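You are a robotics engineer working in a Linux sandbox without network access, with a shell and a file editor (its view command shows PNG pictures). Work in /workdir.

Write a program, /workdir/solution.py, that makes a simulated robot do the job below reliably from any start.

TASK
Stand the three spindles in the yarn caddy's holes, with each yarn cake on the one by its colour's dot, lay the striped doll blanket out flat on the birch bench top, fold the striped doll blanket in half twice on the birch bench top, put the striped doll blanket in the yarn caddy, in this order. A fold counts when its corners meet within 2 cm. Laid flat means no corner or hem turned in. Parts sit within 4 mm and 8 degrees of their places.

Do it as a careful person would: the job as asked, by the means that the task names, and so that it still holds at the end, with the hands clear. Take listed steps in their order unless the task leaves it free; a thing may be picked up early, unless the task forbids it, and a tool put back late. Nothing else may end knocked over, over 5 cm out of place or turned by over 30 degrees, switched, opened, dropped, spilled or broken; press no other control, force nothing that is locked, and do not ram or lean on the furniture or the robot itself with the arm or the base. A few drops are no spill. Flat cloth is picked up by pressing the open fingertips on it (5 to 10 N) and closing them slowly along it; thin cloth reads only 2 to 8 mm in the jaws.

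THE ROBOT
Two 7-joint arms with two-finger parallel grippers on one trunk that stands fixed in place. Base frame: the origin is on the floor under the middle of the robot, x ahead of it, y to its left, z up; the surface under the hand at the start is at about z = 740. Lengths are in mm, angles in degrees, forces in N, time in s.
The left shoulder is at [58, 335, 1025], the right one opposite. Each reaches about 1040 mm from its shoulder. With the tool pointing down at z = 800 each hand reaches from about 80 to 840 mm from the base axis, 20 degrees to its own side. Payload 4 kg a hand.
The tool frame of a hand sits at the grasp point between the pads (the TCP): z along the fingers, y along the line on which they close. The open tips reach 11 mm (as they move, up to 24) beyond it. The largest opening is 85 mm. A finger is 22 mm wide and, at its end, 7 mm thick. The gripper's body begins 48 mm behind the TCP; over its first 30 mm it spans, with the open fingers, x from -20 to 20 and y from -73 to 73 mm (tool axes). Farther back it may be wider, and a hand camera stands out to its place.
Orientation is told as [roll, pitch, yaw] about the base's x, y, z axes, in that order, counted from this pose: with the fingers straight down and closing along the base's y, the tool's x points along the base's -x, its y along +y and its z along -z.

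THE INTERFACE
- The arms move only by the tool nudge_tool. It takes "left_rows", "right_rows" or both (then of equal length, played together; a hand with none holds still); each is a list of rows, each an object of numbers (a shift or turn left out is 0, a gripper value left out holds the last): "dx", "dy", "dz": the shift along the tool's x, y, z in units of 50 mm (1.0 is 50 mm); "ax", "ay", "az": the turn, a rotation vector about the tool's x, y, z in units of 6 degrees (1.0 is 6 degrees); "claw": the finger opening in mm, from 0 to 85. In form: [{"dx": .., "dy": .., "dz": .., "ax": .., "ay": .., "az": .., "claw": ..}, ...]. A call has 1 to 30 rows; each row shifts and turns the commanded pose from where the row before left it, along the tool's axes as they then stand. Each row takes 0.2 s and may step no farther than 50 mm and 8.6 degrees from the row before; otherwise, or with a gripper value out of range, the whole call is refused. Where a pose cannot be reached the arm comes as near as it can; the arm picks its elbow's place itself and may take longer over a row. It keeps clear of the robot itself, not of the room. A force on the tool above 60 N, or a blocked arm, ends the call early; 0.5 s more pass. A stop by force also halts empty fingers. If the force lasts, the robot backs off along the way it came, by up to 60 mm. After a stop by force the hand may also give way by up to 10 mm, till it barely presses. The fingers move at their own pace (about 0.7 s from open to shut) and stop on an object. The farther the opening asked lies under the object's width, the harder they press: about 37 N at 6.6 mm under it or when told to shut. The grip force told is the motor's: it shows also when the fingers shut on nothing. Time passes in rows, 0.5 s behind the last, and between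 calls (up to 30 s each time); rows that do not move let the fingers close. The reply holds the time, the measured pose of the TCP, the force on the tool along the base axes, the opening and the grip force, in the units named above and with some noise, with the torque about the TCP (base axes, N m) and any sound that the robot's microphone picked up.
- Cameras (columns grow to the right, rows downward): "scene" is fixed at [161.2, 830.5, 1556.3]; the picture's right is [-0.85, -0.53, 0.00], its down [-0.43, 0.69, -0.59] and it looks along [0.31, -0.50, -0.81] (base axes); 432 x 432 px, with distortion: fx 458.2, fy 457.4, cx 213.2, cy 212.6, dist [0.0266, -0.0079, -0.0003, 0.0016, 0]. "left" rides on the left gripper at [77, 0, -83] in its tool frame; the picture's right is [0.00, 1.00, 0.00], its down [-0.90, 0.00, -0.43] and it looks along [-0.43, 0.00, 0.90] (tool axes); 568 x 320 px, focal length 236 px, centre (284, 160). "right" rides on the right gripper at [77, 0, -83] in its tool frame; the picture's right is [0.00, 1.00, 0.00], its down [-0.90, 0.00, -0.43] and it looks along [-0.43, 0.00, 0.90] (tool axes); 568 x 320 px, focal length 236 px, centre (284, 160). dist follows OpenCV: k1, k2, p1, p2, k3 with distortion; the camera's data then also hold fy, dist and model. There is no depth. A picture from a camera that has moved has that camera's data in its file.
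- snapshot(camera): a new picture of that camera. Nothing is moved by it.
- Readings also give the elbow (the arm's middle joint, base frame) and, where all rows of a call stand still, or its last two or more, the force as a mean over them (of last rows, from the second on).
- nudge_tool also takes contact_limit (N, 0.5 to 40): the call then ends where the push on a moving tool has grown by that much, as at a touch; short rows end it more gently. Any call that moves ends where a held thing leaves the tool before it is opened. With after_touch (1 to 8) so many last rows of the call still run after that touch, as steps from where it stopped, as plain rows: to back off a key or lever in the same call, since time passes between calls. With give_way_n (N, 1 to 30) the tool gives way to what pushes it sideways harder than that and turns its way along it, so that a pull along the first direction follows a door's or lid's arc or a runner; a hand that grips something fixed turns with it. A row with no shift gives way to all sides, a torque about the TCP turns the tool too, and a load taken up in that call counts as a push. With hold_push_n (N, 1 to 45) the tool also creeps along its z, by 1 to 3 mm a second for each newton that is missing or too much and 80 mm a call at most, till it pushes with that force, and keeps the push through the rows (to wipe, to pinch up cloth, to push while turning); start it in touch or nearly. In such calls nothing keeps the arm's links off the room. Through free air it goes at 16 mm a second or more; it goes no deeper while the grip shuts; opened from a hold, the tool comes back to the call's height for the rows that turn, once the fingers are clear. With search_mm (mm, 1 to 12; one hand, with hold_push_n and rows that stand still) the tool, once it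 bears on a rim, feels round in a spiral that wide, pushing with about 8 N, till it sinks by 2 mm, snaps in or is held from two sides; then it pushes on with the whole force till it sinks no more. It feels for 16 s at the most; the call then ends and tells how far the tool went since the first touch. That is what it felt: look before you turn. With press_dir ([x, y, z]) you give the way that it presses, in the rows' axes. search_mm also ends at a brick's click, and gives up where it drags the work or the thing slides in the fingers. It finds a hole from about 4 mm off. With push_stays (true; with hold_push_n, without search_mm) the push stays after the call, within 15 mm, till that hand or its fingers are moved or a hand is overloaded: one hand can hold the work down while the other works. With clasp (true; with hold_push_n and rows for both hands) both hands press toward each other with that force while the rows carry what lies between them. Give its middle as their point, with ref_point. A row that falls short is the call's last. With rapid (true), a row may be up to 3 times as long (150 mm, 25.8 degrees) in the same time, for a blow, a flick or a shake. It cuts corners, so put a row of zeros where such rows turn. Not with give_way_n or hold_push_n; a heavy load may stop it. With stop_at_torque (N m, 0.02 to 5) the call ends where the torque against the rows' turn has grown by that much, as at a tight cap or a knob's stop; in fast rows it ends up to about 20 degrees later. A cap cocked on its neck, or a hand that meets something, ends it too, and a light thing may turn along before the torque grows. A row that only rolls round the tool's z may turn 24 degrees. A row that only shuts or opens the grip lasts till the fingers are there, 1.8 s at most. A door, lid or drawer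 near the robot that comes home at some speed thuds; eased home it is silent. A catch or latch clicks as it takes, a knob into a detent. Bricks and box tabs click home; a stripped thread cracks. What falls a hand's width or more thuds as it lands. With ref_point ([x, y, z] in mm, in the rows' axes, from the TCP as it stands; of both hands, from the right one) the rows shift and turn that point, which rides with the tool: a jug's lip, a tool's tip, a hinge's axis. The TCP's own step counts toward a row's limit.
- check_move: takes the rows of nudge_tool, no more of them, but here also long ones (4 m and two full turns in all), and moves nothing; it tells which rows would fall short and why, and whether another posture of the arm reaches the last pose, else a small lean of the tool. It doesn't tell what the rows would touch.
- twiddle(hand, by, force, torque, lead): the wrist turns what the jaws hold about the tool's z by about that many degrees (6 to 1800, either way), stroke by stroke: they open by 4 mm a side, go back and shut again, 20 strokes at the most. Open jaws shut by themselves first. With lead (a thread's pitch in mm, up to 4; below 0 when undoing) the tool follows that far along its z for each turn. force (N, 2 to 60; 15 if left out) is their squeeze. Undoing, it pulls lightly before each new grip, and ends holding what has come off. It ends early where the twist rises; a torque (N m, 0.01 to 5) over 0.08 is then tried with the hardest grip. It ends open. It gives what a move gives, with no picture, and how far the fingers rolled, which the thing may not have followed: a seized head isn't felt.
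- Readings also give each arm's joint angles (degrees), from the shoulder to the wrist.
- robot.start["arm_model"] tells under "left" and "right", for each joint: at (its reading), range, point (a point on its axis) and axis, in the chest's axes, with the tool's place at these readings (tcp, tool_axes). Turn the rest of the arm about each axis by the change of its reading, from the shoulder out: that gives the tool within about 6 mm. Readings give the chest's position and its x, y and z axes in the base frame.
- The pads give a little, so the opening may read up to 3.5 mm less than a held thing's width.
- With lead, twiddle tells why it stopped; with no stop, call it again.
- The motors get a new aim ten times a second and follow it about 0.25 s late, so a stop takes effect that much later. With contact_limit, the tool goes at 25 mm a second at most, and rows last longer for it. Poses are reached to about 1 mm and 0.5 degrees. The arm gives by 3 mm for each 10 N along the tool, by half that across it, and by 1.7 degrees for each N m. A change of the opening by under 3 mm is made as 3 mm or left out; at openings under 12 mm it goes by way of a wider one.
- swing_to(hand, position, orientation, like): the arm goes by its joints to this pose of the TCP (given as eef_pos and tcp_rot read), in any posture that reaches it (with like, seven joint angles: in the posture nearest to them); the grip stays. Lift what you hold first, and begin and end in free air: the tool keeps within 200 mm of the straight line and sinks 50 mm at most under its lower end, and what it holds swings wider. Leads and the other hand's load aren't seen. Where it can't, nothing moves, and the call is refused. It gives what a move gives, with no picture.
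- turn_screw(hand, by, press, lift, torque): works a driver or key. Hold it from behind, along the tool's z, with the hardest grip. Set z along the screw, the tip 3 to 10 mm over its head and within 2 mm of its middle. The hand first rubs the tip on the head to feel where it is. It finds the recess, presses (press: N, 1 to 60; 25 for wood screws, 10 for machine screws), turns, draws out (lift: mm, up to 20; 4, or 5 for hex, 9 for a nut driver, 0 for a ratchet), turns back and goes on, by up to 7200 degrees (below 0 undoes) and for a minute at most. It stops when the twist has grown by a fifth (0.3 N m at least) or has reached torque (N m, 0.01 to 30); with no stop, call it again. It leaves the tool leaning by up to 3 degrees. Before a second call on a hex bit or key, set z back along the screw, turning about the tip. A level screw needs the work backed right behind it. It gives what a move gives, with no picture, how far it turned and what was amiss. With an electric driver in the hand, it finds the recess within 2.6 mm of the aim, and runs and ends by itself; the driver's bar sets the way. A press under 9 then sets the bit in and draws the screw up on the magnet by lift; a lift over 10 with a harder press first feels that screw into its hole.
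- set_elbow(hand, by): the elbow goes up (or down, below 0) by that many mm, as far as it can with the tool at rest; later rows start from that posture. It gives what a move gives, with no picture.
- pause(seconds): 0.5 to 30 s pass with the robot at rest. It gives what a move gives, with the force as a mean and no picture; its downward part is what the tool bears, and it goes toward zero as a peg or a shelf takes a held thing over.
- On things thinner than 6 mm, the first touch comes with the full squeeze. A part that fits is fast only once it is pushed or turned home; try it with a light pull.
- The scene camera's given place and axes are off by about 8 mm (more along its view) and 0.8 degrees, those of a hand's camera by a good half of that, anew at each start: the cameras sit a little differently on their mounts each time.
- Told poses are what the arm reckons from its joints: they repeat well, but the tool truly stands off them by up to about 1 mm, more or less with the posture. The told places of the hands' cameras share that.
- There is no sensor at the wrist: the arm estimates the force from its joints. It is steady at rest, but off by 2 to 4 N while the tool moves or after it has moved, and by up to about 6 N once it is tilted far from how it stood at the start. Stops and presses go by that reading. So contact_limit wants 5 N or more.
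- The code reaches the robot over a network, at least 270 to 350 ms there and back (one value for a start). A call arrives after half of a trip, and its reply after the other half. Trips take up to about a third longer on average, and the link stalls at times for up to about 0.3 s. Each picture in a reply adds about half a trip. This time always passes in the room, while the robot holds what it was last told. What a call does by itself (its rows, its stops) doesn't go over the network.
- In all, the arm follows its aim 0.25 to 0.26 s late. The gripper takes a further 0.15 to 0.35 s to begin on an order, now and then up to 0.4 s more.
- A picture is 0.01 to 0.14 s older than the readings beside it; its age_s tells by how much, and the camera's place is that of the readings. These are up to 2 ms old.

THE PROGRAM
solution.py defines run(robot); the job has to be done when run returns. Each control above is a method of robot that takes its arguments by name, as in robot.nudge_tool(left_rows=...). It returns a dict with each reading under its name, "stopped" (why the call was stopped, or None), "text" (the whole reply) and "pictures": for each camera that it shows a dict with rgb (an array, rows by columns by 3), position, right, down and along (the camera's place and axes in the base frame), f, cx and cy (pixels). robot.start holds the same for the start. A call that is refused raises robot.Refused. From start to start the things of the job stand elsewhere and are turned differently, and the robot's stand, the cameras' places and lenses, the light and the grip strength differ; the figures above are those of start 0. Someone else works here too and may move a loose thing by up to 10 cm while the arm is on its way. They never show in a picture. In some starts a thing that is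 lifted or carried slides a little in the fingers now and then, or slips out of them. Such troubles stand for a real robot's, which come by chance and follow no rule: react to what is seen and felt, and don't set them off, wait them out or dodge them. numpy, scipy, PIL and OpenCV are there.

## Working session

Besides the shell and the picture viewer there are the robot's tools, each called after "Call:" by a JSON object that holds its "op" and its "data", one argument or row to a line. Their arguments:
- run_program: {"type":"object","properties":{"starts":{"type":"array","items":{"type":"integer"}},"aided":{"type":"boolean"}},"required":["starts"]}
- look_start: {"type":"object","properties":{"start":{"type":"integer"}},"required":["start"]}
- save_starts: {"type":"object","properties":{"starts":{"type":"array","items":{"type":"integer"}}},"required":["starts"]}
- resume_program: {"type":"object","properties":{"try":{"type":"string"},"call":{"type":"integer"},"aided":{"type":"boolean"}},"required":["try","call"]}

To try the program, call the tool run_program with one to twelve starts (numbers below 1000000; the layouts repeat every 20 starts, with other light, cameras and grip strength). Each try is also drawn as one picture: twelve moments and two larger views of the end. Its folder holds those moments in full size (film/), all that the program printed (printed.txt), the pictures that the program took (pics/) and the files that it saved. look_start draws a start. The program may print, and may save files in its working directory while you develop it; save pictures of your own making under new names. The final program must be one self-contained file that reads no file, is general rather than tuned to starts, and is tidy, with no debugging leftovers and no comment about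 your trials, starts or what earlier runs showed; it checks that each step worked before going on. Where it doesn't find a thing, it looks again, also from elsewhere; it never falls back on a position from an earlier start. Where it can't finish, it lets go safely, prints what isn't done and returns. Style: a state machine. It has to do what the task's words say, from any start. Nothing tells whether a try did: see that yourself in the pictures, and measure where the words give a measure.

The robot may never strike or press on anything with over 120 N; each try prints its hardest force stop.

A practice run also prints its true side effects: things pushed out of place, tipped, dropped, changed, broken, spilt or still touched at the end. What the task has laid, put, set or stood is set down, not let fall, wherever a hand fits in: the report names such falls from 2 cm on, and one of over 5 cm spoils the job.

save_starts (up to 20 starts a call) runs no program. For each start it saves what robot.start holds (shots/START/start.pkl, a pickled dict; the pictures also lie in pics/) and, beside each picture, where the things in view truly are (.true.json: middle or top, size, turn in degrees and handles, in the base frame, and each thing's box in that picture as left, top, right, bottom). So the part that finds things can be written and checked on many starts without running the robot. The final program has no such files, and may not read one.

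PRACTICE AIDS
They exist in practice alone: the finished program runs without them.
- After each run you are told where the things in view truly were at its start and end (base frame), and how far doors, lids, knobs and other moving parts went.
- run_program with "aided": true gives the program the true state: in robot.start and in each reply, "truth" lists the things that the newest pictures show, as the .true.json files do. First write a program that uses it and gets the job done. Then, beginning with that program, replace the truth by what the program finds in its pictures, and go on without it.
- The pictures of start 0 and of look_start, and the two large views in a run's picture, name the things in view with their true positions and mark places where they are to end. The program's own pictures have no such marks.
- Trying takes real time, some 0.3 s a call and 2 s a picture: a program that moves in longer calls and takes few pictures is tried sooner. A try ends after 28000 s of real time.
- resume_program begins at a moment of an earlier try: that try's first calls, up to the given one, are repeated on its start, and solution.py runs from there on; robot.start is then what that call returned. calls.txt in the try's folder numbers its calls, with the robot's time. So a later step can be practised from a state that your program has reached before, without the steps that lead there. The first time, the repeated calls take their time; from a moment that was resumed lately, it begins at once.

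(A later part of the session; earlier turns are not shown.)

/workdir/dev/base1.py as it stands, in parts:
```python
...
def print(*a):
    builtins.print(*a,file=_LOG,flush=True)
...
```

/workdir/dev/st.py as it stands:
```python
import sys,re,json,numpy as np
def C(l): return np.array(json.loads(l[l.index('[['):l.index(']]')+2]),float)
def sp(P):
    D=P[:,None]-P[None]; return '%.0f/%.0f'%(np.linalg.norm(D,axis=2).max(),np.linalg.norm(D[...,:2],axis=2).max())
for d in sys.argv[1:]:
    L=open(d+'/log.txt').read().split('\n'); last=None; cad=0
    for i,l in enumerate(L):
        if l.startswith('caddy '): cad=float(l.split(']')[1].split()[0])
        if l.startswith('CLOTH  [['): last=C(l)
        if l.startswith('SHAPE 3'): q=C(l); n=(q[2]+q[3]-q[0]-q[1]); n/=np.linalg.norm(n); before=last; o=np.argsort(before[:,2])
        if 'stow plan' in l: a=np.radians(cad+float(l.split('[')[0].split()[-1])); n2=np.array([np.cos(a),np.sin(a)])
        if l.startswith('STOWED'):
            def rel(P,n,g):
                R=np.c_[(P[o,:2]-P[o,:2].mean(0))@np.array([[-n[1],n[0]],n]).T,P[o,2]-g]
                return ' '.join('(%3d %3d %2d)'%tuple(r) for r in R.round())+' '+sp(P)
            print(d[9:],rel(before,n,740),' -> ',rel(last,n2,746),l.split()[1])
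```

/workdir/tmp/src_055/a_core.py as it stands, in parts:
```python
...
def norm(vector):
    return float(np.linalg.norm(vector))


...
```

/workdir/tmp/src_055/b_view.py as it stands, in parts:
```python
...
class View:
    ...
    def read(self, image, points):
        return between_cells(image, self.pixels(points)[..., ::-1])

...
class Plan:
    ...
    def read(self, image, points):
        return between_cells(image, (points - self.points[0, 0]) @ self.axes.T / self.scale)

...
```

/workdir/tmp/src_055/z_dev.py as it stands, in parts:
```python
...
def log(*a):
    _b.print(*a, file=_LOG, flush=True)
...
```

Call:
{"op": "run_program", "data": {
  "starts": [402,406,407,409,410,411,412,414,415,417,418,419],
  "aided": true
}}

```text
start 402: the program ran to its end; ended at 425 s after 188 calls; force stops 0; side effects: none; picture: runs/057_start402/film.png
truly, at the start (base frame, mm): caddy spindle middle [598.0, 674.0, 752.0], turned 156.0 degrees; yarn cake middle [505.0, 614.0, 766.0], turned -24.0 degrees; caddy spindle middle [543.0, 699.0, 752.0], turned 156.0 degrees; yarn cake middle [432.0, 647.0, 766.0], turned -24.0 degrees; caddy spindle middle [489.0, 724.0, 752.0], turned 156.0 degrees; yarn cake middle [578.0, 581.0, 766.0], turned -24.0 degrees; striped doll blanket middle [447.0, 171.0, 765.0], its own corners [[462.0, 152.0, 743.0], [462.0, 260.0, 743.0], [402.0, 236.0, 758.0], [377.0, 44.0, 743.0]], 26% lying open; birch bench top top [635.0, 455.0, 740.0], turned -90.0 degrees; yarn caddy top [525.0, 658.0, 746.0], turned 156.0 degrees; yarn caddy middle [507.0, 618.0, 756.0], turned 156.0 degrees; orange jumper middle [663.0, -137.0, 769.0], its own corners (two of the hem, then the upper outer ends) [[769.0, -144.0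, 744.0], [565.0, -207.0, 743.0], [609.0, -148.0, 743.0], [660.0, -86.0, 743.0]], the middle of its top edge [694.0, -191.0, 741.0], 17% lying open
truly, at the end (base frame, mm): caddy spindle middle [459.0, 511.0, 793.0], turned 20.0 degrees; yarn cake middle [531.0, 479.0, 790.0], turned -40.0 degrees; caddy spindle middle [531.0, 478.0, 793.0], turned 7.0 degrees; yarn cake middle [459.0, 511.0, 790.0], turned -40.0 degrees; caddy spindle middle [385.0, 544.0, 793.0], turned -149.0 degrees; yarn cake middle [385.0, 545.0, 790.0], turned -24.0 degrees; striped doll blanket middle [528.0, 656.0, 762.0], its own corners [[605.0, 645.0, 749.0], [612.0, 647.0, 768.0], [623.0, 654.0, 754.0], [624.0, 650.0, 749.0]], 24% lying open; birch bench top top [635.0, 455.0, 740.0], turned -90.0 degrees; yarn caddy top [525.0, 658.0, 746.0], turned 156.0 degrees; yarn caddy middle [507.0, 618.0, 756.0], turned 156.0 degrees
The job is done.

start 406: the program ran to its end; ended at 428 s after 189 calls; force stops 0; side effects: none; picture: runs/057_start406/film.png
truly, at the start (base frame, mm): caddy spindle middle [526.0, 688.0, 752.0], turned 163.0 degrees; yarn cake middle [441.0, 616.0, 766.0], turned -17.0 degrees; caddy spindle middle [469.0, 706.0, 752.0], turned 163.0 degrees; yarn cake middle [365.0, 640.0, 766.0], turned -17.0 degrees; caddy spindle middle [412.0, 723.0, 752.0], turned 163.0 degrees; yarn cake middle [518.0, 593.0, 766.0], turned -17.0 degrees; striped doll blanket middle [447.0, 171.0, 765.0], its own corners [[462.0, 152.0, 743.0], [462.0, 260.0, 743.0], [402.0, 236.0, 758.0], [377.0, 44.0, 743.0]], 26% lying open; birch bench top top [635.0, 455.0, 740.0], turned -90.0 degrees; yarn caddy top [456.0, 663.0, 746.0], turned 163.0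 degrees; yarn caddy middle [443.0, 621.0, 756.0], turned 163.0 degrees; orange jumper middle [663.0, -137.0, 769.0], its own corners (two of the hem, then the upper outer ends) [[769.0, -144.0, 744.0], [565.0, -207.0, 743.0], [609.0, -148.0, 743.0], [660.0, -86.0, 743.0]], the middle of its top edge [694.0, -191.0, 741.0], 17% lying open
truly, at the end (base frame, mm): caddy spindle middle [409.0, 509.0, 793.0], turned 34.0 degrees; yarn cake middle [485.0, 486.0, 790.0], turned -32.0 degrees; caddy spindle middle [485.0, 485.0, 793.0], turned 20.0 degrees; yarn cake middle [409.0, 509.0, 790.0], turned -32.0 degrees; caddy spindle middle [332.0, 532.0, 793.0], turned -151.0 degrees; yarn cake middle [333.0, 532.0, 790.0], turned -17.0 degrees; striped doll blanket middle [449.0, 678.0, 762.0], its own corners [[442.0, 759.0, 749.0], [435.0, 759.0, 774.0], [423.0, 766.0, 754.0], [433.0, 771.0, 752.0]], 24% lying open; birch bench top top [635.0, 455.0, 740.0], turned -90.0 degrees; yarn caddy top [456.0, 663.0, 746.0], turned 163.0 degrees; yarn caddy middle [443.0, 621.0, 756.0], turned 163.0 degrees
The job is done.

start 407: the program ran to its end; ended at 437 s after 191 calls; force stops 0; side effects: none; picture: runs/057_start407/film.png
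truly, at the start (base frame, mm): caddy spindle middle [519.0, 712.0, 752.0], turned -158.0 degrees; yarn cake middle [499.0, 602.0, 766.0], turned 22.0 degrees; caddy spindle middle [463.0, 689.0, 752.0], turned -158.0 degrees; yarn cake middle [425.0, 572.0, 766.0], turned 22.0 degrees; caddy spindle middle [408.0, 666.0, 752.0], turned -158.0 degrees; yarn cake middle [573.0, 633.0, 766.0], turned 22.0 degrees; striped doll blanket middle [447.0, 170.0, 765.0], its own corners [[462.0, 151.0, 743.0], [462.0, 260.0, 743.0], [402.0, 236.0, 758.0], [377.0, 44.0, 743.0]], 26% lying open; birch bench top top [635.0, 455.0, 740.0], turned -90.0 degrees; yarn caddy top [480.0, 648.0, 746.0], turned -158.0 degrees; yarn caddy middle [497.0, 607.0, 756.0], turned -158.0 degrees; orange jumper middle [663.0, -137.0, 769.0], its own corners (two of the hem, then the upper outer ends) [[769.0, -144.0, 744.0], [565.0, -208.0, 743.0], [609.0, -148.0, 743.0], [660.0, -86.0, 743.0]], the middle of its top edge [694.0, -192.0, 741.0], 17% lying open
truly, at the end (base frame, mm): caddy spindle middle [616.0, 528.0, 793.0], turned -4.0 degrees; yarn cake middle [617.0, 527.0, 790.0], turned 7.0 degrees; caddy spindle middle [542.0, 497.0, 793.0], turned 7.0 degrees; yarn cake middle [542.0, 496.0, 790.0], turned 7.0 degrees; caddy spindle middle [467.0, 468.0, 793.0], turned 24.0 degrees; yarn cake middle [466.0, 468.0, 790.0], turned 7.0 degrees; striped doll blanket middle [459.0, 653.0, 762.0], its own corners [[408.0, 710.0, 749.0], [403.0, 719.0, 767.0], [396.0, 721.0, 757.0], [386.0, 716.0, 749.0]], 24% lying open; birch bench top top [635.0, 455.0, 740.0], turned -90.0 degrees; yarn caddy top [480.0, 648.0, 746.0], turned -158.0 degrees; yarn caddy middle [497.0, 607.0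, 756.0], turned -158.0 degrees
The job is done.

start 409: the program ran to its end; ended at 472 s after 201 calls; force stops 0; side effects: none; picture: runs/057_start409/film.png
truly, at the start (base frame, mm): caddy spindle middle [398.0, 497.0, 752.0], turned -175.0 degrees; yarn cake middle [346.0, 399.0, 766.0], turned 5.0 degrees; caddy spindle middle [339.0, 492.0, 752.0], turned -175.0 degrees; yarn cake middle [267.0, 393.0, 766.0], turned 5.0 degrees; caddy spindle middle [279.0, 487.0, 752.0], turned -175.0 degrees; yarn cake middle [426.0, 406.0, 766.0], turned 5.0 degrees; striped doll blanket middle [397.0, -29.0, 765.0], its own corners [[412.0, -48.0, 743.0], [412.0, 60.0, 743.0], [352.0, 36.0, 758.0], [327.0, -156.0, 743.0]], 26% lying open; birch bench top top [585.0, 255.0, 740.0], turned -90.0 degrees; yarn caddy top [342.0, 448.0, 746.0], turned -175.0 degrees; yarn caddy middle [346.0, 404.0, 756.0], turned -175.0 degrees
truly, at the end (base frame, mm): caddy spindle middle [436.0, 293.0, 793.0], turned -2.0 degrees; yarn cake middle [437.0, 292.0, 790.0], turned -11.0 degrees; caddy spindle middle [355.0, 286.0, 793.0], turned 14.0 degrees; yarn cake middle [356.0, 286.0, 790.0], turned -25.0 degrees; caddy spindle middle [275.0, 280.0, 793.0], turned 23.0 degrees; yarn cake middle [275.0, 280.0, 790.0], turned -25.0 degrees; striped doll blanket middle [354.0, 463.0, 762.0], its own corners [[424.0, 499.0, 749.0], [433.0, 502.0, 767.0], [438.0, 509.0, 754.0], [438.0, 509.0, 749.0]], 24% lying open; birch bench top top [585.0, 255.0, 740.0], turned -90.0 degrees; yarn caddy top [342.0, 448.0, 746.0], turned -175.0 degrees; yarn caddy middle [346.0, 404.0, 756.0], turned -175.0 degrees
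The job is done.

start 410: the program ran to its end; ended at 468 s after 199 calls; force stops 0; side effects: none; picture: runs/057_start410/film.png
truly, at the start (base frame, mm): caddy spindle middle [451.0, 552.0, 752.0], turned -132.0 degrees; yarn cake middle [481.0, 445.0, 766.0], turned 48.0 degrees; caddy spindle middle [411.0, 507.0, 752.0], turned -132.0 degrees; yarn cake middle [427.0, 385.0, 766.0], turned 48.0 degrees; caddy spindle middle [371.0, 462.0, 752.0], turned -132.0 degrees; yarn cake middle [534.0, 504.0, 766.0], turned 48.0 degrees; striped doll blanket middle [447.0, 20.0, 765.0], its own corners [[462.0, 1.0, 743.0], [462.0, 110.0, 743.0], [402.0, 86.0, 758.0], [377.0, -106.0, 743.0]], 26% lying open; birch bench top top [635.0, 305.0, 740.0], turned -90.0 degrees; yarn caddy top [444.0, 477.0, 746.0], turned -132.0 degrees; yarn caddy middle [477.0, 448.0, 756.0], turned -132.0 degrees
truly, at the end (base frame, mm): caddy spindle middle [618.0, 428.0, 793.0], turned -12.0 degrees; yarn cake middle [619.0, 428.0, 790.0], turned 49.0 degrees; caddy spindle middle [564.0, 369.0, 793.0], turned -9.0 degrees; yarn cake middle [565.0, 370.0, 790.0], turned 48.0 degrees; caddy spindle middle [511.0, 310.0, 793.0], turned -9.0 degrees; yarn cake middle [511.0, 311.0, 790.0], turned 18.0 degrees; striped doll blanket middle [441.0, 494.0, 762.0], its own corners [[468.0, 574.0, 749.0], [467.0, 576.0, 776.0], [463.0, 586.0, 759.0], [457.0, 592.0, 751.0]], 24% lying open; birch bench top top [635.0, 305.0, 740.0], turned -90.0 degrees; yarn caddy top [444.0, 477.0, 746.0], turned -132.0 degrees; yarn caddy middle [477.0, 448.0, 756.0], turned -132.0 degrees
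The job is done.

start 411: the program ran to its end; ended at 489 s after 202 calls; force stops 0; side effects: none; picture: runs/057_start411/film.png
truly, at the start (base frame, mm): caddy spindle middle [301.0, 485.0, 752.0], turned -90.0 degrees; yarn cake middle [395.0, 425.0, 766.0], turned 90.0 degrees; caddy spindle middle [301.0, 425.0, 752.0], turned -90.0 degrees; yarn cake middle [395.0, 345.0, 766.0], turned 90.0 degrees; caddy spindle middle [301.0, 365.0, 752.0], turned -90.0 degrees; yarn cake middle [395.0, 505.0, 766.0], turned 90.0 degrees; striped doll blanket middle [397.0, 21.0, 765.0], its own corners [[412.0, 2.0, 743.0], [412.0, 110.0, 743.0], [352.0, 86.0, 758.0], [327.0, -106.0, 743.0]], 26% lying open; birch bench top top [585.0, 305.0, 740.0], turned -90.0 degrees; yarn caddy top [346.0, 425.0, 746.0], turned -90.0 degrees; yarn caddy middle [390.0, 425.0, 756.0], turned -90.0 degrees
truly, at the end (base frame, mm): caddy spindle middle [514.0, 505.0, 793.0], turned -152.0 degrees; yarn cake middle [515.0, 506.0, 790.0], turned 90.0 degrees; caddy spindle middle [515.0, 424.0, 793.0], turned 16.0 degrees; yarn cake middle [516.0, 424.0, 790.0], turned 105.0 degrees; caddy spindle middle [515.0, 345.0, 793.0], turned -2.0 degrees; yarn cake middle [516.0, 346.0, 790.0], turned 60.0 degrees; striped doll blanket middle [364.0, 420.0, 762.0], its own corners [[408.0, 352.0, 749.0], [405.0, 337.0, 769.0], [418.0, 346.0, 756.0], [424.0, 346.0, 749.0]], 24% lying open; yarn caddy top [352.0, 425.0, 746.0], turned -90.0 degrees; yarn caddy middle [396.0, 425.0, 756.0], turned -90.0 degrees
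The job is done.

start 412: the program ran to its end; ended at 659 s after 277 calls; force stops 0; side effects: none; picture: runs/057_start412/film.png
truly, at the start (base frame, mm): caddy spindle middle [380.0, 419.0, 752.0], turned 31.0 degrees; yarn cake middle [382.0, 530.0, 766.0], turned -149.0 degrees; caddy spindle middle [431.0, 450.0, 752.0], turned 31.0 degrees; yarn cake middle [451.0, 572.0, 766.0], turned -149.0 degrees; caddy spindle middle [482.0, 482.0, 752.0], turned 31.0 degrees; yarn cake middle [314.0, 489.0, 766.0], turned -149.0 degrees; striped doll blanket middle [397.0, 170.0, 765.0], its own corners [[412.0, 151.0, 743.0], [412.0, 260.0, 743.0], [352.0, 236.0, 758.0], [327.0, 44.0, 743.0]], 26% lying open; birch bench top top [585.0, 455.0, 740.0], turned -90.0 degrees; yarn caddy top [408.0, 488.0, 746.0], turned 31.0 degrees; yarn caddy middle [385.0, 526.0, 756.0], turned 31.0 degrees; orange jumper middle [613.0, -137.0, 769.0], its own corners (two of the hem, then the upper outer ends) [[719.0, -144.0, 744.0], [515.0, -208.0, 743.0], [559.0, -148.0, 743.0], [610.0, -86.0, 743.0]], the middle of its top edge [644.0, -192.0, 741.0], 17% lying open
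truly, at the end (base frame, mm): caddy spindle middle [324.0, 627.0, 793.0], turned -139.0 degrees; yarn cake middle [255.0, 586.0, 790.0], turned -133.0 degrees; caddy spindle middle [392.0, 668.0, 793.0], turned -131.0 degrees; yarn cake middle [323.0, 628.0, 790.0], turned -134.0 degrees; caddy spindle middle [255.0, 585.0, 793.0], turned -150.0 degrees; yarn cake middle [392.0, 667.0, 790.0], turned -134.0 degrees; striped doll blanket middle [416.0, 481.0, 762.0], its own corners [[469.0, 449.0, 749.0], [495.0, 443.0, 767.0], [494.0, 449.0, 749.0], [488.0, 441.0, 749.0]], 24% lying open; birch bench top top [585.0, 455.0, 740.0], turned -90.0 degrees; yarn caddy top [408.0, 488.0, 746.0], turned 31.0 degrees; yarn caddy middle [385.0, 526.0, 756.0], turned 31.0 degrees
Setback: a part does not go home
Setback: the blanket is out of reach
Setback: the blanket is out of reach
Setback: the blanket is out of reach
Setback: the blanket is out of reach
Setback: the blanket is out of reach
Setback: the blanket is out of reach
Setback: the blanket is out of reach
Setback: the blanket is out of reach
Setback: the blanket is out of reach
Setback: the blanket is out of reach
Not done: lay the blanket out flat; fold it in half twice; put it in the caddy.

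start 414: the program ran to its end; ended at 1270 s after 528 calls; force stops 0; side effects: none; picture: runs/057_start414/film.png
truly, at the start (base frame, mm): caddy spindle middle [377.0, 405.0, 752.0], turned -15.0 degrees; yarn cake middle [459.0, 479.0, 766.0], turned 165.0 degrees; caddy spindle middle [435.0, 389.0, 752.0], turned -15.0 degrees; yarn cake middle [536.0, 458.0, 766.0], turned 165.0 degrees; caddy spindle middle [492.0, 373.0, 752.0], turned -15.0 degrees; yarn cake middle [382.0, 500.0, 766.0], turned 165.0 degrees; striped doll blanket middle [397.0, 121.0, 765.0], its own corners [[412.0, 102.0, 743.0], [412.0, 210.0, 743.0], [352.0, 186.0, 758.0], [327.0, -6.0, 743.0]], 26% lying open; birch bench top top [585.0, 405.0, 740.0], turned -90.0 degrees; yarn caddy top [446.0, 432.0, 746.0], turned -15.0 degrees; yarn caddy middle [458.0, 474.0, 756.0], turned -15.0 degrees; orange jumper middle [613.0, -187.0, 769.0], its own corners (two of the hem, then the upper outer ends) [[719.0, -194.0, 744.0], [515.0, -257.0, 743.0], [559.0, -198.0, 743.0], [610.0, -136.0, 743.0]], the middle of its top edge [644.0, -241.0, 741.0], 17% lying open
truly, at the end (base frame, mm): caddy spindle middle [411.0, 609.0, 793.0], turned -139.0 degrees; yarn cake middle [412.0, 609.0, 790.0], turned 180.0 degrees; caddy spindle middle [489.0, 588.0, 793.0], turned -139.0 degrees; yarn cake middle [489.0, 589.0, 790.0], turned -180.0 degrees; caddy spindle middle [566.0, 568.0, 793.0], turned -142.0 degrees; yarn cake middle [566.0, 568.0, 790.0], turned 164.0 degrees; striped doll blanket middle [420.0, 77.0, 746.0], its own corners [[338.0, -52.0, 743.0], [350.0, 224.0, 743.0], [332.0, 204.0, 750.0], [342.0, -71.0, 747.0]], 53% lying open; birch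 bench top top [585.0, 405.0, 740.0], turned -90.0 degrees; yarn caddy top [446.0, 432.0, 746.0], turned -15.0 degrees; yarn caddy middle [458.0, 474.0, 756.0], turned -15.0 degrees
Not done: lay the blanket out flat; fold it in half twice; put it in the caddy.

start 415: the program ran to its end; ended at 456 s after 189 calls; force stops 0; side effects: none; picture: runs/057_start415/film.png
truly, at the start (base frame, mm): caddy spindle middle [578.0, 523.0, 752.0], turned 165.0 degrees; yarn cake middle [497.0, 447.0, 766.0], turned -15.0 degrees; caddy spindle middle [520.0, 538.0, 752.0], turned 165.0 degrees; yarn cake middle [419.0, 467.0, 766.0], turned -14.0 degrees; caddy spindle middle [462.0, 553.0, 752.0], turned 165.0 degrees; yarn cake middle [574.0, 427.0, 766.0], turned -14.0 degrees; striped doll blanket middle [397.0, 20.0, 765.0], its own corners [[412.0, 1.0, 743.0], [412.0, 110.0, 743.0], [352.0, 86.0, 758.0], [327.0, -106.0, 743.0]], 26% lying open; birch bench top top [585.0, 305.0, 740.0], turned -90.0 degrees; yarn caddy top [509.0, 495.0, 746.0], turned 166.0 degrees; yarn caddy middle [498.0, 452.0, 756.0], turned 166.0 degrees
truly, at the end (base frame, mm): caddy spindle middle [545.0, 317.0, 793.0], turned -11.0 degrees; yarn cake middle [546.0, 317.0, 790.0], turned -30.0 degrees; caddy spindle middle [391.0, 357.0, 793.0], turned 20.0 degrees; yarn cake middle [468.0, 338.0, 790.0], turned -30.0 degrees; caddy spindle middle [468.0, 337.0, 793.0], turned 3.0 degrees; yarn cake middle [391.0, 358.0, 790.0], turned -14.0 degrees; striped doll blanket middle [521.0, 500.0, 763.0], its own corners [[599.0, 512.0, 749.0], [606.0, 512.0, 771.0], [610.0, 531.0, 754.0], [607.0, 529.0, 750.0]], 23% lying open; birch bench top top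 [585.0, 305.0, 740.0], turned -90.0 degrees; yarn caddy top [509.0, 495.0, 746.0], turned 166.0 degrees; yarn caddy middle [498.0, 452.0, 756.0], turned 166.0 degrees
The job is done.

start 417: the program ran to its end; ended at 456 s after 198 calls; force stops 0; side effects: none; picture: runs/057_start417/film.png
truly, at the start (base frame, mm): caddy spindle middle [385.0, 475.0, 752.0], turned -21.0 degrees; yarn cake middle [474.0, 542.0, 766.0], turned 159.0 degrees; caddy spindle middle [441.0, 454.0, 752.0], turned -21.0 degrees; yarn cake middle [549.0, 514.0, 766.0], turned 159.0 degrees; caddy spindle middle [497.0, 433.0, 752.0], turned -21.0 degrees; yarn cake middle [399.0, 570.0, 766.0], turned 159.0 degrees; striped doll blanket middle [397.0, 170.0, 765.0], its own corners [[412.0, 151.0, 743.0], [412.0, 260.0, 743.0], [352.0, 236.0, 758.0], [327.0, 44.0, 743.0]], 26% lying open; birch bench top top [585.0, 455.0, 740.0], turned -90.0 degrees; yarn caddy top [457.0, 496.0, 746.0], turned -21.0 degrees; yarn caddy middle [472.0, 537.0, 756.0], turned -21.0 degrees; orange jumper middle [613.0, -137.0, 769.0], its own corners (two of the hem, then the upper outer ends) [[719.0, -144.0, 744.0], [515.0, -208.0, 743.0], [559.0, -148.0, 743.0], [610.0, -86.0, 743.0]], the middle of its top edge [644.0, -192.0, 741.0], 17% lying open
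truly, at the end (base frame, mm): caddy spindle middle [439.0, 676.0, 793.0], turned -131.0 degrees; yarn cake middle [439.0, 676.0, 790.0], turned 174.0 degrees; caddy spindle middle [513.0, 647.0, 793.0], turned -130.0 degrees; yarn cake middle [513.0, 648.0, 790.0], turned 174.0 degrees; caddy spindle middle [588.0, 619.0, 793.0], turned -127.0 degrees; yarn cake middle [589.0, 618.0, 790.0], turned 160.0 degrees; striped doll blanket middle [464.0, 491.0, 762.0], its own corners [[483.0, 413.0, 749.0], [478.0, 400.0, 764.0], [493.0, 401.0, 752.0], [498.0, 405.0, 749.0]], 24% lying open; birch bench top top [585.0, 455.0, 740.0], turned -90.0 degrees; yarn caddy top [457.0, 496.0, 746.0], turned -21.0 degrees; yarn caddy middle [472.0, 537.0, 756.0], turned -21.0 degrees
The job is done.

start 418: the program ran to its end; ended at 479 s after 214 calls; force stops 0; side effects: none; picture: runs/057_start418/film.png
truly, at the start (base frame, mm): caddy spindle middle [351.0, 485.0, 752.0], turned -90.0 degrees; yarn cake middle [445.0, 425.0, 766.0], turned 90.0 degrees; caddy spindle middle [351.0, 425.0, 752.0], turned -90.0 degrees; yarn cake middle [445.0, 345.0, 766.0], turned 90.0 degrees; caddy spindle middle [351.0, 365.0, 752.0], turned -90.0 degrees; yarn cake middle [445.0, 505.0, 766.0], turned 90.0 degrees; striped doll blanket middle [447.0, 21.0, 765.0], its own corners [[462.0, 2.0, 743.0], [462.0, 110.0, 743.0], [402.0, 86.0, 758.0], [377.0, -106.0, 743.0]], 26% lying open; birch bench top top [635.0, 305.0, 740.0], turned -90.0 degrees; yarn caddy top [396.0, 425.0, 746.0], turned -90.0 degrees; yarn caddy middle [440.0, 425.0, 756.0], turned -90.0 degrees
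truly, at the end (base frame, mm): caddy spindle middle [557.0, 425.0, 793.0], turned -161.0 degrees; yarn cake middle [559.0, 505.0, 790.0], turned 90.0 degrees; caddy spindle middle [558.0, 505.0, 793.0], turned -156.0 degrees; yarn cake middle [558.0, 425.0, 790.0], turned 105.0 degrees; caddy spindle middle [557.0, 345.0, 793.0], turned -9.0 degrees; yarn cake middle [557.0, 344.0, 790.0], turned 59.0 degrees; striped doll blanket middle [407.0, 414.0, 762.0], its own corners [[441.0, 349.0, 749.0], [449.0, 341.0, 770.0], [453.0, 333.0, 751.0], [457.0, 340.0, 749.0]], 23% lying open; birch bench top top [635.0, 305.0, 740.0], turned -90.0 degrees; yarn caddy top [396.0, 425.0, 746.0], turned -90.0 degrees; yarn caddy middle [440.0, 425.0, 756.0], turned -90.0 degrees
The job is done.

start 419: the program ran to its end; ended at 423 s after 184 calls; force stops 0; side effects: none; picture: runs/057_start419/film.png
truly, at the start (base frame, mm): caddy spindle middle [351.0, 535.0, 752.0], turned -90.0 degrees; yarn cake middle [445.0, 475.0, 766.0], turned 90.0 degrees; caddy spindle middle [351.0, 475.0, 752.0], turned -90.0 degrees; yarn cake middle [445.0, 395.0, 766.0], turned 90.0 degrees; caddy spindle middle [351.0, 415.0, 752.0], turned -90.0 degrees; yarn cake middle [445.0, 555.0, 766.0], turned 90.0 degrees; striped doll blanket middle [447.0, 70.0, 765.0], its own corners [[462.0, 51.0, 743.0], [462.0, 160.0, 743.0], [402.0, 136.0, 758.0], [377.0, -56.0, 743.0]], 26% lying open; birch bench top top [635.0, 355.0, 740.0], turned -90.0 degrees; yarn caddy top [396.0, 475.0, 746.0], turned -90.0 degrees; yarn caddy middle [440.0, 475.0, 756.0], turned -90.0 degrees
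truly, at the end (base frame, mm): caddy spindle middle [559.0, 556.0, 793.0], turned -139.0 degrees; yarn cake middle [559.0, 556.0, 790.0], turned 90.0 degrees; caddy spindle middle [558.0, 475.0, 793.0], turned 0.0 degrees; yarn cake middle [559.0, 474.0, 790.0], turned 90.0 degrees; caddy spindle middle [558.0, 395.0, 793.0], turned 0.0 degrees; yarn cake middle [559.0, 394.0, 790.0], turned 60.0 degrees; striped doll blanket middle [403.0, 478.0, 763.0], its own corners [[444.0, 417.0, 749.0], [447.0, 396.0, 760.0], [461.0, 408.0, 752.0], [456.0, 411.0, 749.0]], 23% lying open; birch bench top top [635.0, 355.0, 740.0], turned -90.0 degrees; yarn caddy top [396.0, 475.0, 746.0], turned -90.0 degrees; yarn caddy middle [440.0, 475.0, 756.0], turned -90.0 degrees
The job is done.
```

```bash
cd /workdir; python3 dev/st.py runs/057_* | uniq; grep -h 'stow plan' runs/057_*/log.txt | cut -c1-60; grep 'shape\|CLOTH\|SHAPE\|STATE [fsl][ope]' runs/057_start414/log.txt | cut -c1-150 | head -90
```

```text
start402 (  2   1  3) ( -4   0  9) ( -5   1 15) (  7  -1 18) 16/13  ->  (  8   8  3) ( -4  -7  3) ( -7  -4  8) (  3   3 22) 23/20 True
start406 (  6  -5  3) ( -2  -2 10) ( -9   8 12) (  5  -2 18) 21/19  ->  ( 10   2  3) ( -2  -7  6) (-10   1  8) (  3   4 28) 26/20 True
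start407 (  2   1  3) ( -7   2  9) (  0  -3 13) (  4   0 19) 16/11  ->  (  7  10  3) (-12  -4  3) (  0  -5 11) (  5  -1 21) 25/23 True
start409 (  1  -2  3) ( -2  -1  8) ( -4   0 13) (  6   3 19) 17/10  ->  (  5  10  3) ( -4  -5  3) ( -4  -5  8) (  3   0 21) 20/17 True
start410 (  3  -2  3) ( -4  -1  9) ( -1  -1 14) (  3   4 19) 17/8  ->  (  9   3  3) (-12  -3  5) ( -3  -2 13) (  6   2 30) 31/21 True
start411 (  0  -1  3) ( -5   0  9) ( -1   2 14) (  5  -1 18) 16/10  ->  (  6   7  3) (-10   1  3) ( -4   1 10) (  9  -8 23) 29/21 True
start412 (  5  -4  3) (-11   3  7) (  7  -4  8) ( -1   5 20) 20/20  ->  ( 13  12  3) ( -8  -1  3) (  1  -5  3) ( -6  -7 21) 32/27 False
start415 (  3  -2  3) ( -2   1  7) ( -8   1 12) (  7   0 19) 17/14  ->  ( 10   4  3) ( -8   1  4) (-11  -2  8) (  9  -3 25) 27/22 True
start417 (  4  -4  3) ( -3   3  8) ( -5   0 13) (  3   1 18) 16/10  ->  (  8   6  3) ( -9   4  3) ( -6  -2  6) (  8  -8 18) 25/21 True
start418 (  3  -2  3) ( -4   2  8) ( -4  -1 13) (  6   2 18) 16/10  ->  (  9   8  3) ( -7  -1  3) ( -3  -8  5) (  1   0 24) 24/20 True
start419 (  6  -5  3) ( -1   2  8) ( -8   7 10) (  4  -4 16) 20/19  ->  (  8   9  3) ( -4   3  3) ( -9   0  6) (  5 -12 14) 24/21 True
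   stow plan 23 -12 -2 0 [ -58. -145.]
   stow plan 37 -12 -12 90 [   1. -228.]
   stow plan 39 -4 -4 90 [   1. -228.]
   stow plan 45 0 0 0 [ -66. -163.]
   stow plan 43 0 0 0 [ -66. -163.]
   stow plan 47 -4 -4 -180 [  66. -161.]
   stow plan 48 0 0 90 [   1. -228.]
   stow plan 45 0 0 0 [ -66. -163.]
   stow plan 48 -4 -4 90 [   1. -228.]
   stow plan 49 0 0 -180 [  66. -161.]
   stow plan 47 -4 -4 -180 [  66. -161.]
CLOTH  [[412, 102, 743], [412, 210, 743], [352, 186, 758], [327, -6, 743]] open 0.26 top 812.0 spread 232.1/232.1
STATE spread
CLOTH  [[327, -35, 743], [357, 242, 746], [687, 203, 744], [662, -67, 743]] open 1.0 top 746.0 spread 434.2/434.2
   shape 1 across [337.  336.  335.9] along [269.9 278.7 277. ] cut [2.2 3.6 5.7 3.6] filled 0.84 back 0
SHAPE 1 [[660, -64], [687, 204], [324, -36], [353, 241]]
STATE fold_once
CLOTH  [[327, -34, 743], [358, 242, 743], [341, 231, 749], [327, -42, 753]] open 0.52 top 756.0 spread 285.9/285.7
   shape 2 across [166.2 171.5 170.3] along [284.8 280.5 286.4] cut [ 1.4 21.1  3.6  5. ] filled 0.91 back 0
STATE spread
CLOTH  [[340, -49, 743], [347, 229, 745], [685, 218, 743], [678, -56, 743]] open 1.0 top 748.0 spread 436.8/436.8
   shape 1 across [339.2 337.3 337.7] along [274.9 280.  277.7] cut [5.8 1.4 3.6 4.2] filled 0.85 back 0
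SHAPE 1 [[678, -55], [682, 220], [339, -50], [345, 230]]
STATE fold_once
CLOTH  [[343, -50, 743], [350, 229, 743], [330, 213, 749], [344, -61, 755]] open 0.53 top 756.0 spread 290.3/290.1
   shape 2 across [169.5 174.2 172.3] along [287.7 281.8 286.4] cut [ 2.8 25.6  2.2  3.6] filled 0.91 back 0
STATE spread
CLOTH  [[336, -32, 743], [361, 245, 746], [697, 218, 743], [675, -52, 743]] open 1.0 top 748.0 spread 439.1/439.1
   shape 1 across [338.  335.9 337.4] along [272.1 279.6 278.4] cut [1.4 2.8 0.  0. ] filled 0.83 back 0
SHAPE 1 [[673, -52], [693, 220], [336, -33], [359, 246]]
STATE fold_once
CLOTH  [[338, -33, 743], [361, 245, 743], [346, 233, 751], [342, -44, 755]] open 0.52 top 757.0 spread 289.9/289.6
   shape 2 across [166.8 172.7 171.2] along [288.2 280.2 286.1] cut [ 2.2 21.6  3.6  3.6] filled 0.91 back 0
STATE spread
CLOTH  [[322, -38, 743], [348, 239, 746], [680, 209, 743], [658, -63, 743]] open 1.0 top 747.0 spread 434.9/434.9
   shape 1 across [338.  337.1 337.5] along [271.2 278.7 277.1] cut [3.6 2.8 1.4 2.2] filled 0.84 back 0
SHAPE 1 [[658, -61], [681, 209], [321, -38], [345, 239]]
STATE fold_once
CLOTH  [[324, -36, 743], [356, 241, 745], [334, 230, 749], [321, -42, 754]] open 0.52 top 757.0 spread 285.3/285.2
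   shape 2 across [171.2 173.8 177.3] along [283.1 282.2 287.6] cut [5.7 2.2 6.4 4.2] filled 0.90 back 59
STATE spread
CLOTH  [[315, -34, 743], [345, 244, 746], [681, 210, 743], [653, -60, 743]] open 1.0 top 747.0 spread 439.9/439.9
   shape 1 across [339.1 338.2 337.5] along [272.6 279.7 278.2] cut [2.8 0.  2.2 2.8] filled 0.84 back 0
SHAPE 1 [[652, -60], [679, 212], [314, -34], [342, 244]]
STATE fold_once
CLOTH  [[318, -35, 743], [347, 243, 744], [337, 226, 754], [334, -47, 756]] open 0.52 top 756.0 spread 290.5/290.3
   shape 2 across [171.1 170.2 180.2] along [291.1 282.4 288.4] cut [24.1 19.7  3.6  5. ] filled 0.92 back 0
STATE spread
CLOTH  [[342, -90, 743], [327, 189, 746], [663, 201, 743], [678, -69, 743]] open 1.0 top 750.0 spread 435.6/435.6
   shape 1 across [338.7 337.  338.1] along [268.2 279.9 277.1] cut [5.  2.8 2.8 1.4] filled 0.85 back 0
SHAPE 1 [[679, -66], [661, 202], [341, -90], [324, 190]]
STATE fold_once
CLOTH  [[343, -89, 743], [331, 190, 744], [317, 172, 754], [348, -103, 756]] open 0.53 top 757.0 spread 293.7/293.5
   shape 2 across [166.4 173.9 171.3] along [291.9 281.9 289.8] cut [ 0.  21.9  4.2  5. ] filled 0.91 back 0
STATE spread
CLOTH  [[316, -12, 743], [359, 263, 746], [691, 211, 743], [651, -58, 743]] open 1.0 top 746.0 spread 436.3/436.3
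   shape 1 across [337.6 336.1 337.2] along [271.  279.  277.4] cut [2.8 2.8 1.4 0. ] filled 0.84 back 0
SHAPE 1 [[650, -56], [688, 213], [315, -13], [356, 263]]
STATE fold_once
CLOTH  [[314, -14, 743], [364, 260, 744], [345, 243, 751], [313, -25, 755]] open 0.52 top 759.0 spread 289.7/289.5
   shape 2 across [166.5 172.6 170.1] along [291.2 281.2 289.4] cut [ 5.  26.2  1.4  0. ] filled 0.91 back 0
STATE spread
CLOTH  [[442, 148, 743], [676, 228, 753], [708, 211, 743], [677, -57, 743]] open 0.6 top 771.0 spread 311.8/311.8
   shape 1 across [253.7 243.7 279.7] along [127.8 303.5 306.4] cut [74.2 74.  33.1 26.5] filled 0.15 back 1481
STATE spread
CLOTH  [[348, -77, 743], [337, 200, 743], [675, 214, 743], [683, -62, 743]] open 1.0 top 747.0 spread 437.7/437.7
   shape 1 across [335.9 338.4 336.5] along [274.8 278.3 275.6] cut [2.8 5.  0.  4.5] filled 0.85 back 0
SHAPE 1 [[683, -59], [673, 216], [348, -76], [335, 202]]
STATE fold_once
CLOTH  [[348, -76, 743], [340, 202, 743], [333, 188, 752], [359, -86, 751]] open 0.53 top 756.0 spread 288.7/288.6
   shape 2 across [168.9 170.8 177.3] along [288.7 281.3 287.3] cut [19.8 17.2  1.4  2.8] filled 0.91 back 0
STATE spread
CLOTH  [[339, -51, 743], [346, 228, 743], [680, 218, 743], [678, -50, 745]] open 1.0 top 749.0 spread 434.3/434.3
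   shape 1 across [339.  336.1 338.6] along [269.3 279.2 276.7] cut [3.6 3.6 2.8 2.2] filled 0.84 back 0
SHAPE 1 [[677, -49], [679, 221], [338, -50], [343, 229]]
STATE fold_once
CLOTH  [[338, -52, 743], [350, 224, 743], [332, 204, 750], [342, -71, 747]] open 0.53 top 758.0 spread 295.1/295.1
   shape 2 across [165.9 172.9 170.2] along [292.6 281.  291. ] cut [ 2.8 26.9  0.   2.2] filled 0.90 back 0
```

```bash
cd /workdir && cat > dev/h1.py <<'E'
import sys,re,json,numpy as np
def C(l): return np.array(json.loads(l[l.index('[['):l.index(']]')+2]),float)
allr=[]
for d in sys.argv[1:]:
    L=open(d+'/log.txt').read().split('\n'); last=None; state=0; out=[]
    for l in L:
        if l.startswith('CLOTH  [['):
            c=C(l)
            if state==2:
                o=np.argsort(flat[:,0]); n,f=(p[np.argsort(-flat[p,1])] for p in (o[:2],o[2:]))
                lw=flat[f[0],:2]-flat[f[1],:2]; lw/=np.linalg.norm(lw); ax=np.array([[lw[1],-lw[0]],lw])
                e=(c[f,:2]-c[n,:2])@ax.T; mv=(c[n,:2]-flat[n,:2])@ax.T
                out.append('L%s R%s o%s'%(e[0].round().astype(int),e[1].round().astype(int),op)); allr.append(e.ravel()); state=0
            last=c
        if l.startswith('STATE fold_once'): flat=last; state=1
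        if state==1 and l.startswith('   pinch'): state=2; op=re.findall(r', ([\d.]+)\)',l)
    print(d[5:],' | '.join(out[:3]).replace("'",''))
a=np.array(allr); print(np.median(a,0).round(1),a.std(0).round(1))
E
python3 dev/h1.py runs/057_* ; python3 dev/h1.py runs/056_* | tail -1;  python3 dev/h1.py runs/055_* | tail -1; python3 dev/h1.py runs/054_* | tail -1; python3 dev/h1.py runs/052_*; grep -A14 -m1 'STATE fold_once' runs/057_start414/log.txt | cut -c1-170; grep -h '^caddy' runs/057_start414/log.txt
```

```text
057_start402 L[-3 -7] R[ 1 -4] o[7.2, 6.0]
057_start406 L[ 4 -6] R[ 4 -9] o[5.1, 5.7]
057_start407 L[ -3 -10] R[  2 -10] o[5.5, 5.5]
057_start409 L[-2 -7] R[ 4 -3] o[5.7, 6.7]
057_start410 L[ -8 -10] R[ 5 -7] o[4.4, 4.4]
057_start411 L[ 1 -9] R[ 4 -6] o[5.3, 6.4]
057_start412 L[-5 -9] R[0 2] o[4.3, 4.3]
057_start414 L[-16 -13] R[ 1 -8] o[4.6, 5.3] | L[-20 -17] R[  1 -11] o[6.1, 5.7] | L[-14 -13] R[  5 -11] o[5.3, 5.3]
057_start415 L[ 1 -7] R[ 5 -4] o[6.5, 5.2]
057_start417 L[-2 -8] R[ 9 -8] o[5.1, 4.8]
057_start418 L[-6 -9] R[ 6 -8] o[6.0, 3.9]
057_start419 L[ 8 -4] R[ 8 -6] o[4.3, 5.6]
[-6.7 -9.8  4.1 -8. ] [8.2 4.7 4.2 4.3]
[ 0.7 -8.   3.5 -5.9] [3.7 3.3 2.5 3.1]
[-0.3 -7.   1.8 -5.1] [3.7 2.6 4.9 1.6]
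[ 1.4 -7.9  2.2 -5.2] [2.6 1.7 5.9 1.9]
052_start300 L[-2 -5] R[0 3] o[5.9, 5.7]
052_start302 L[ 0 -9] R[ 1 -6] o[5.1, 5.1]
052_start305 L[ -9 -10] R[ 4 -8] o[6.1, 5.1]
052_start308 L[-2 -5] R[ 3 -6] o[4.8, 5.5]
052_start309 L[ 2 -6] R[ 8 -3] o[3.6, 5.7]
052_start310 L[-1 -7] R[ 0 -4] o[5.5, 5.3]
052_start312 L[-1 -5] R[ 5 -6] o[5.3, 5.3]
052_start314 L[ 3 -6] R[ 3 -4] o[5.3, 5.3]
052_start315 L[-5 -8] R[ 2 -5] o[4.2, 4.2]
052_start316 L[ 0 -9] R[ 4 -6] o[4.0, 6.7]
052_start318 L[ 2 -2] R[ 0 -2] o[5.6, 5.6]
052_start319 L[-6 -3] R[-9  0] o[4.4, 5.6]
[-1.2 -6.   2.4 -4.5] [3.4 2.4 4.  2.9]
STATE fold_once
   trail 1
   #145 nudge l [674.9 193.6 865.1  84.3  -0.3  -0.5] F [-0.6  0.   4.4] o 41.4 0 q [-152  -58 -135   57  -38   78  -74] t319/612  
   #146 set_e l [673.7 193.5 863.5  84.3  -0.2  -0.4] F [0.7 0.  3.1] o 41.4 0 q [-162  -53 -162   58  -15   71  -86] t321/615  
   #147 nudge r [649.1 -46.8 866.3  84.5   0.1  -0.1] F [-0.4  1.4  0.8] o 42.6 0 q [25 56 -1 49  1 74 59] t326/621  
   #148 snap left
   moved? 26816 27111 0
   #149 nudge l [674.2 193.2 788.6  84.3  -0.2  -0.4] F [-1.4  1.8 -1.4] o 41.4 0 q [-157  -60 -150   62  -29   65  -78] t328/625  
   #149 nudge r [648.3 -47.8 788.4  84.4   0.1   0.1] F [ 0.8 -0.3 -0.3] o 42.6 0 q [25 61 -1 54  1 65 58] t328/625  
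   #150 nudge l [674.4 192.6 765.9  84.2  -0.2  -0.4] F [-1.5 -0.1  3.4] o 41.4 0 q [-154  -63 -143   62  -37   65  -74] t330/629  
   #150 nudge r [648.7 -47.8 765.5  84.4   0.1   0.1] F [-0.3  0.9  4.2] o 42.6 0 q [25 63 -1 55  1 63 58] t330/629  
   #151 nudge l [656.1 194.6 768.1  84.4  -0.3  -0.4] F [-2.9 -1.3  3.9] o 4.6 41 q [-153  -61 -142   68  -37   62  -72] t333/648  
   #151 nudge r [630.8 -46.2 767.9  84.3   0.3   0. ] F [3.1 1.  4. ] o 5.3 11 q [26 60  0 60 -1 60 59] t333/648  
   #152 nudge l [656.2 194.6 768.1  84.4  -0.3  -0.4] F [-3.  -1.2  3.8] o 4.6 42 q [-153  -61 -142   68  -37   63  -72] t334/659  
   #152 nudge r [630.8 -46.2 767.9  84.3   0.3   0. ] F [3.1 1.  4.1] o 5.3 11 q [26 60  0 60 -1 60 59] t334/659  
caddy [489. 588.] -14.9 mount [ 4.1 -6.3  1.2  0.2  0.1 -0.1] miss 0.14 offset [ 0.2 -0.7  0. ]
```

```bash
cd /workdir && sed -n '/stow plan/,/STATE survey/p' runs/057_start410/log.txt | cut -c1-190;  sed -n '/^KIND/,/REL.*after/p' runs/056_start380/log.txt | head -22 | cut -c1-190
```

```text
   stow plan 43 0 0 0 [ -66. -163.]
   #181 nudge l [352.5 -32.5 863.6 -86.6  -0.3  14.8] F [0.4 0.2 0.4] o 56.4 0 q [ 49  31 -15 106  32  43   1] t424/960  
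   #182 snap left
   moved? 12704 13835 20
   #183 nudge l [353.  -31.3 788.6 -86.5  -0.3  14.7] F [ 0.6 -0.3  0. ] o 56.4 0 q [ 53  39  -9 110  39  31  -7] t426/963  
   #184 nudge l [350.5 -32.3 765.4 -86.6  -0.1  14.4] F [-4.9  2.  15.4] o 60.0 5 q [ 55  42  -7 110  41  28  -9] t428/968  
   #185 nudge l [366.4 -33.9 767.8 -86.8   0.1  27.7] F [-9.9 -0.1 23.9] o 14.4 19 q [ 76  43  14 115  54  20 -31] t432/989  
   #186 nudge l [366.4 -33.9 767.8 -86.8   0.1  27.7] F [-9.9  0.  23.9] o 14.4 18 q [ 76  43  14 115  54  20 -31] t433/995  
   pinch 0 [('left', 14.4)]
CLOTH pinched [[342, -80, 743], [375, -89, 786], [352, -90, 773], [350, -97, 764]] open 0.24 top 786.0 spread 54.9/34.2
   #187 nudge l [477.4 -24.7 943.5 -86.8  -0.5  27.7] F [ 0.4  0.1 -1.3] o 11.2 19 q [51 28 -3 96 35 45 10] t436/1011  
   #188 nudge l [ 398.6  423.  1008.8   85.6    0.2   28.1] F [ 2.4  0.2 -0.1] o 10.8 18 q [ 14  31  39  84  -6  96 -60] t443/1048  
   #189 nudge l [400.5 462.2 936.6 138.2   0.3  27.7] F [1.6 0.9 0.3] o 10.8 18 q [  0  39  48  90 -28  92 -84] t446/1061  
   #190 snap left
CLOTH carried [[398, 511, 902], [364, 500, 954], [371, 519, 937], [375, 527, 926]] open 0.11 top 954.0 spread 63.1/35.7
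   #191 nudge l [475.6 516.8 778.5 138.4   0.7  27.3] F [4.3 5.  5.9] o 10.8 18 q [ -9  62  41  75 -38  86 -82] t450/1080  
   #192 nudge l [476.  517.8 780.  138.4   0.7  27.3] F [0.8 1.9 0.3] o 39.6 0 q [-10  62  41  75 -38  86 -82] t452/1092  
   #193 nudge l [496.9 536.9 882.4 138.3   0.3  27.7] F [ 0.8 -1.4 -0.5] o 49.6 0 q [-12  56  42  63 -34 100 -87] t454/1099  
STATE survey
KIND DRAG
CLOTH before [[356, -22, 748], [358, -26, 752], [357, -14, 759], [352, -18, 743]] open 0.26 top 769.0 spread 17.2/12.0
REL DRAG 0 before [[8, -1, 3], [4, 3, 8], [0, 4, 12], [12, 4, 19]] 12 85.1
   #66 nudge l [360.6  40.7 865.8 -86.4  -0.4  14.5] F [-0.3 -0.1  0.2] o 56.2 0 q [ 48  24  -7 116  27  35  11] t187/641  
   #67 nudge l [360.5  40.9 791.  -86.4  -0.4  14.6] F [-1.1  1.9  1.3] o 56.2 0 q [ 53  34   0 120  35  21   1] t188/643  
   #68 nudge l [360.5  40.5 766.  -86.5  -0.2  14.4] F [-3.9  1.8 10.7] o 57.4 3 q [ 55  38   4 121  37  17  -1] t190/649  
   #69 nudge l [377.8  41.  767.7 -86.5   0.1  28.4] F [-7.9  0.9 20.4] o 13.3 32 q [ 86  45  37 128  42   1 -16] t194/669  
   #70 nudge l [377.8  41.  767.7 -86.5   0.1  28.4] F [-7.8  1.5 20.2] o 13.3 32 q [ 86  45  36 128  42   1 -16] t195/677  
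   pinch 0 [('left', 13.3)]
OPEN 13.3
   #71 nudge l [485.2  48.7 945.8 -86.6  -0.1  27.9] F [-3.2  2.2  0.7] o 12.2 28 q [ 54  22  11 107  29  36  21] t198/700  
   #72 nudge l [465.2  34.2 930.2 -86.1  -0.2  28. ] F [-2.4  0.2  0.4] o 11.8 26 q [ 60  23  13 108  30  35  15] t201/723  
   #73 nudge l [377.7  48.7 772.8 -86.3   0.3  28.1] F [-3.9 -2.2  7.9] o 11.8 27 q [ 86  44  37 129  43   0 -17] t205/741  
HELD 11.8
   #74 nudge l [377.4  49.  773.9 -86.6   0.3  28.2] F [-2.3 -0.1  0.4] o 39.5 0 q [ 86  44  38 129  43   0 -16] t208/755  
   #75 nudge l [345.3  49.4 875.8 -86.3  -0.   28. ] F [-0.7  0.8 -0.4] o 49.8 0 q [ 85  23  27 127  38  25  -8] t210/762  
   #76 nudge l [ 311.5   65.  1127.9   -9.6   24.7    0.2] F [-2.6  0.1  1.7] o 85.1 0 q [ 82  -6  17 102  23  71 -61] t214/768  
   #77 snap left
   shape 3 across [166.5 166.9 166.5] along [140.7 129.8 138.1] cut [2.8 2.8 3.6 6.4] filled 0.83 back 0
CLOTH after [[362, -17, 747], [362, -19, 752], [361, -9, 758], [359, -8, 743]] open 0.26 top 767.0 spread 15.2/11.4
REL DRAG 0 after [[8, -4, 3], [-1, -2, 7], [-3, -2, 12], [7, -2, 18]] 11 85.1
KIND DRAG
```

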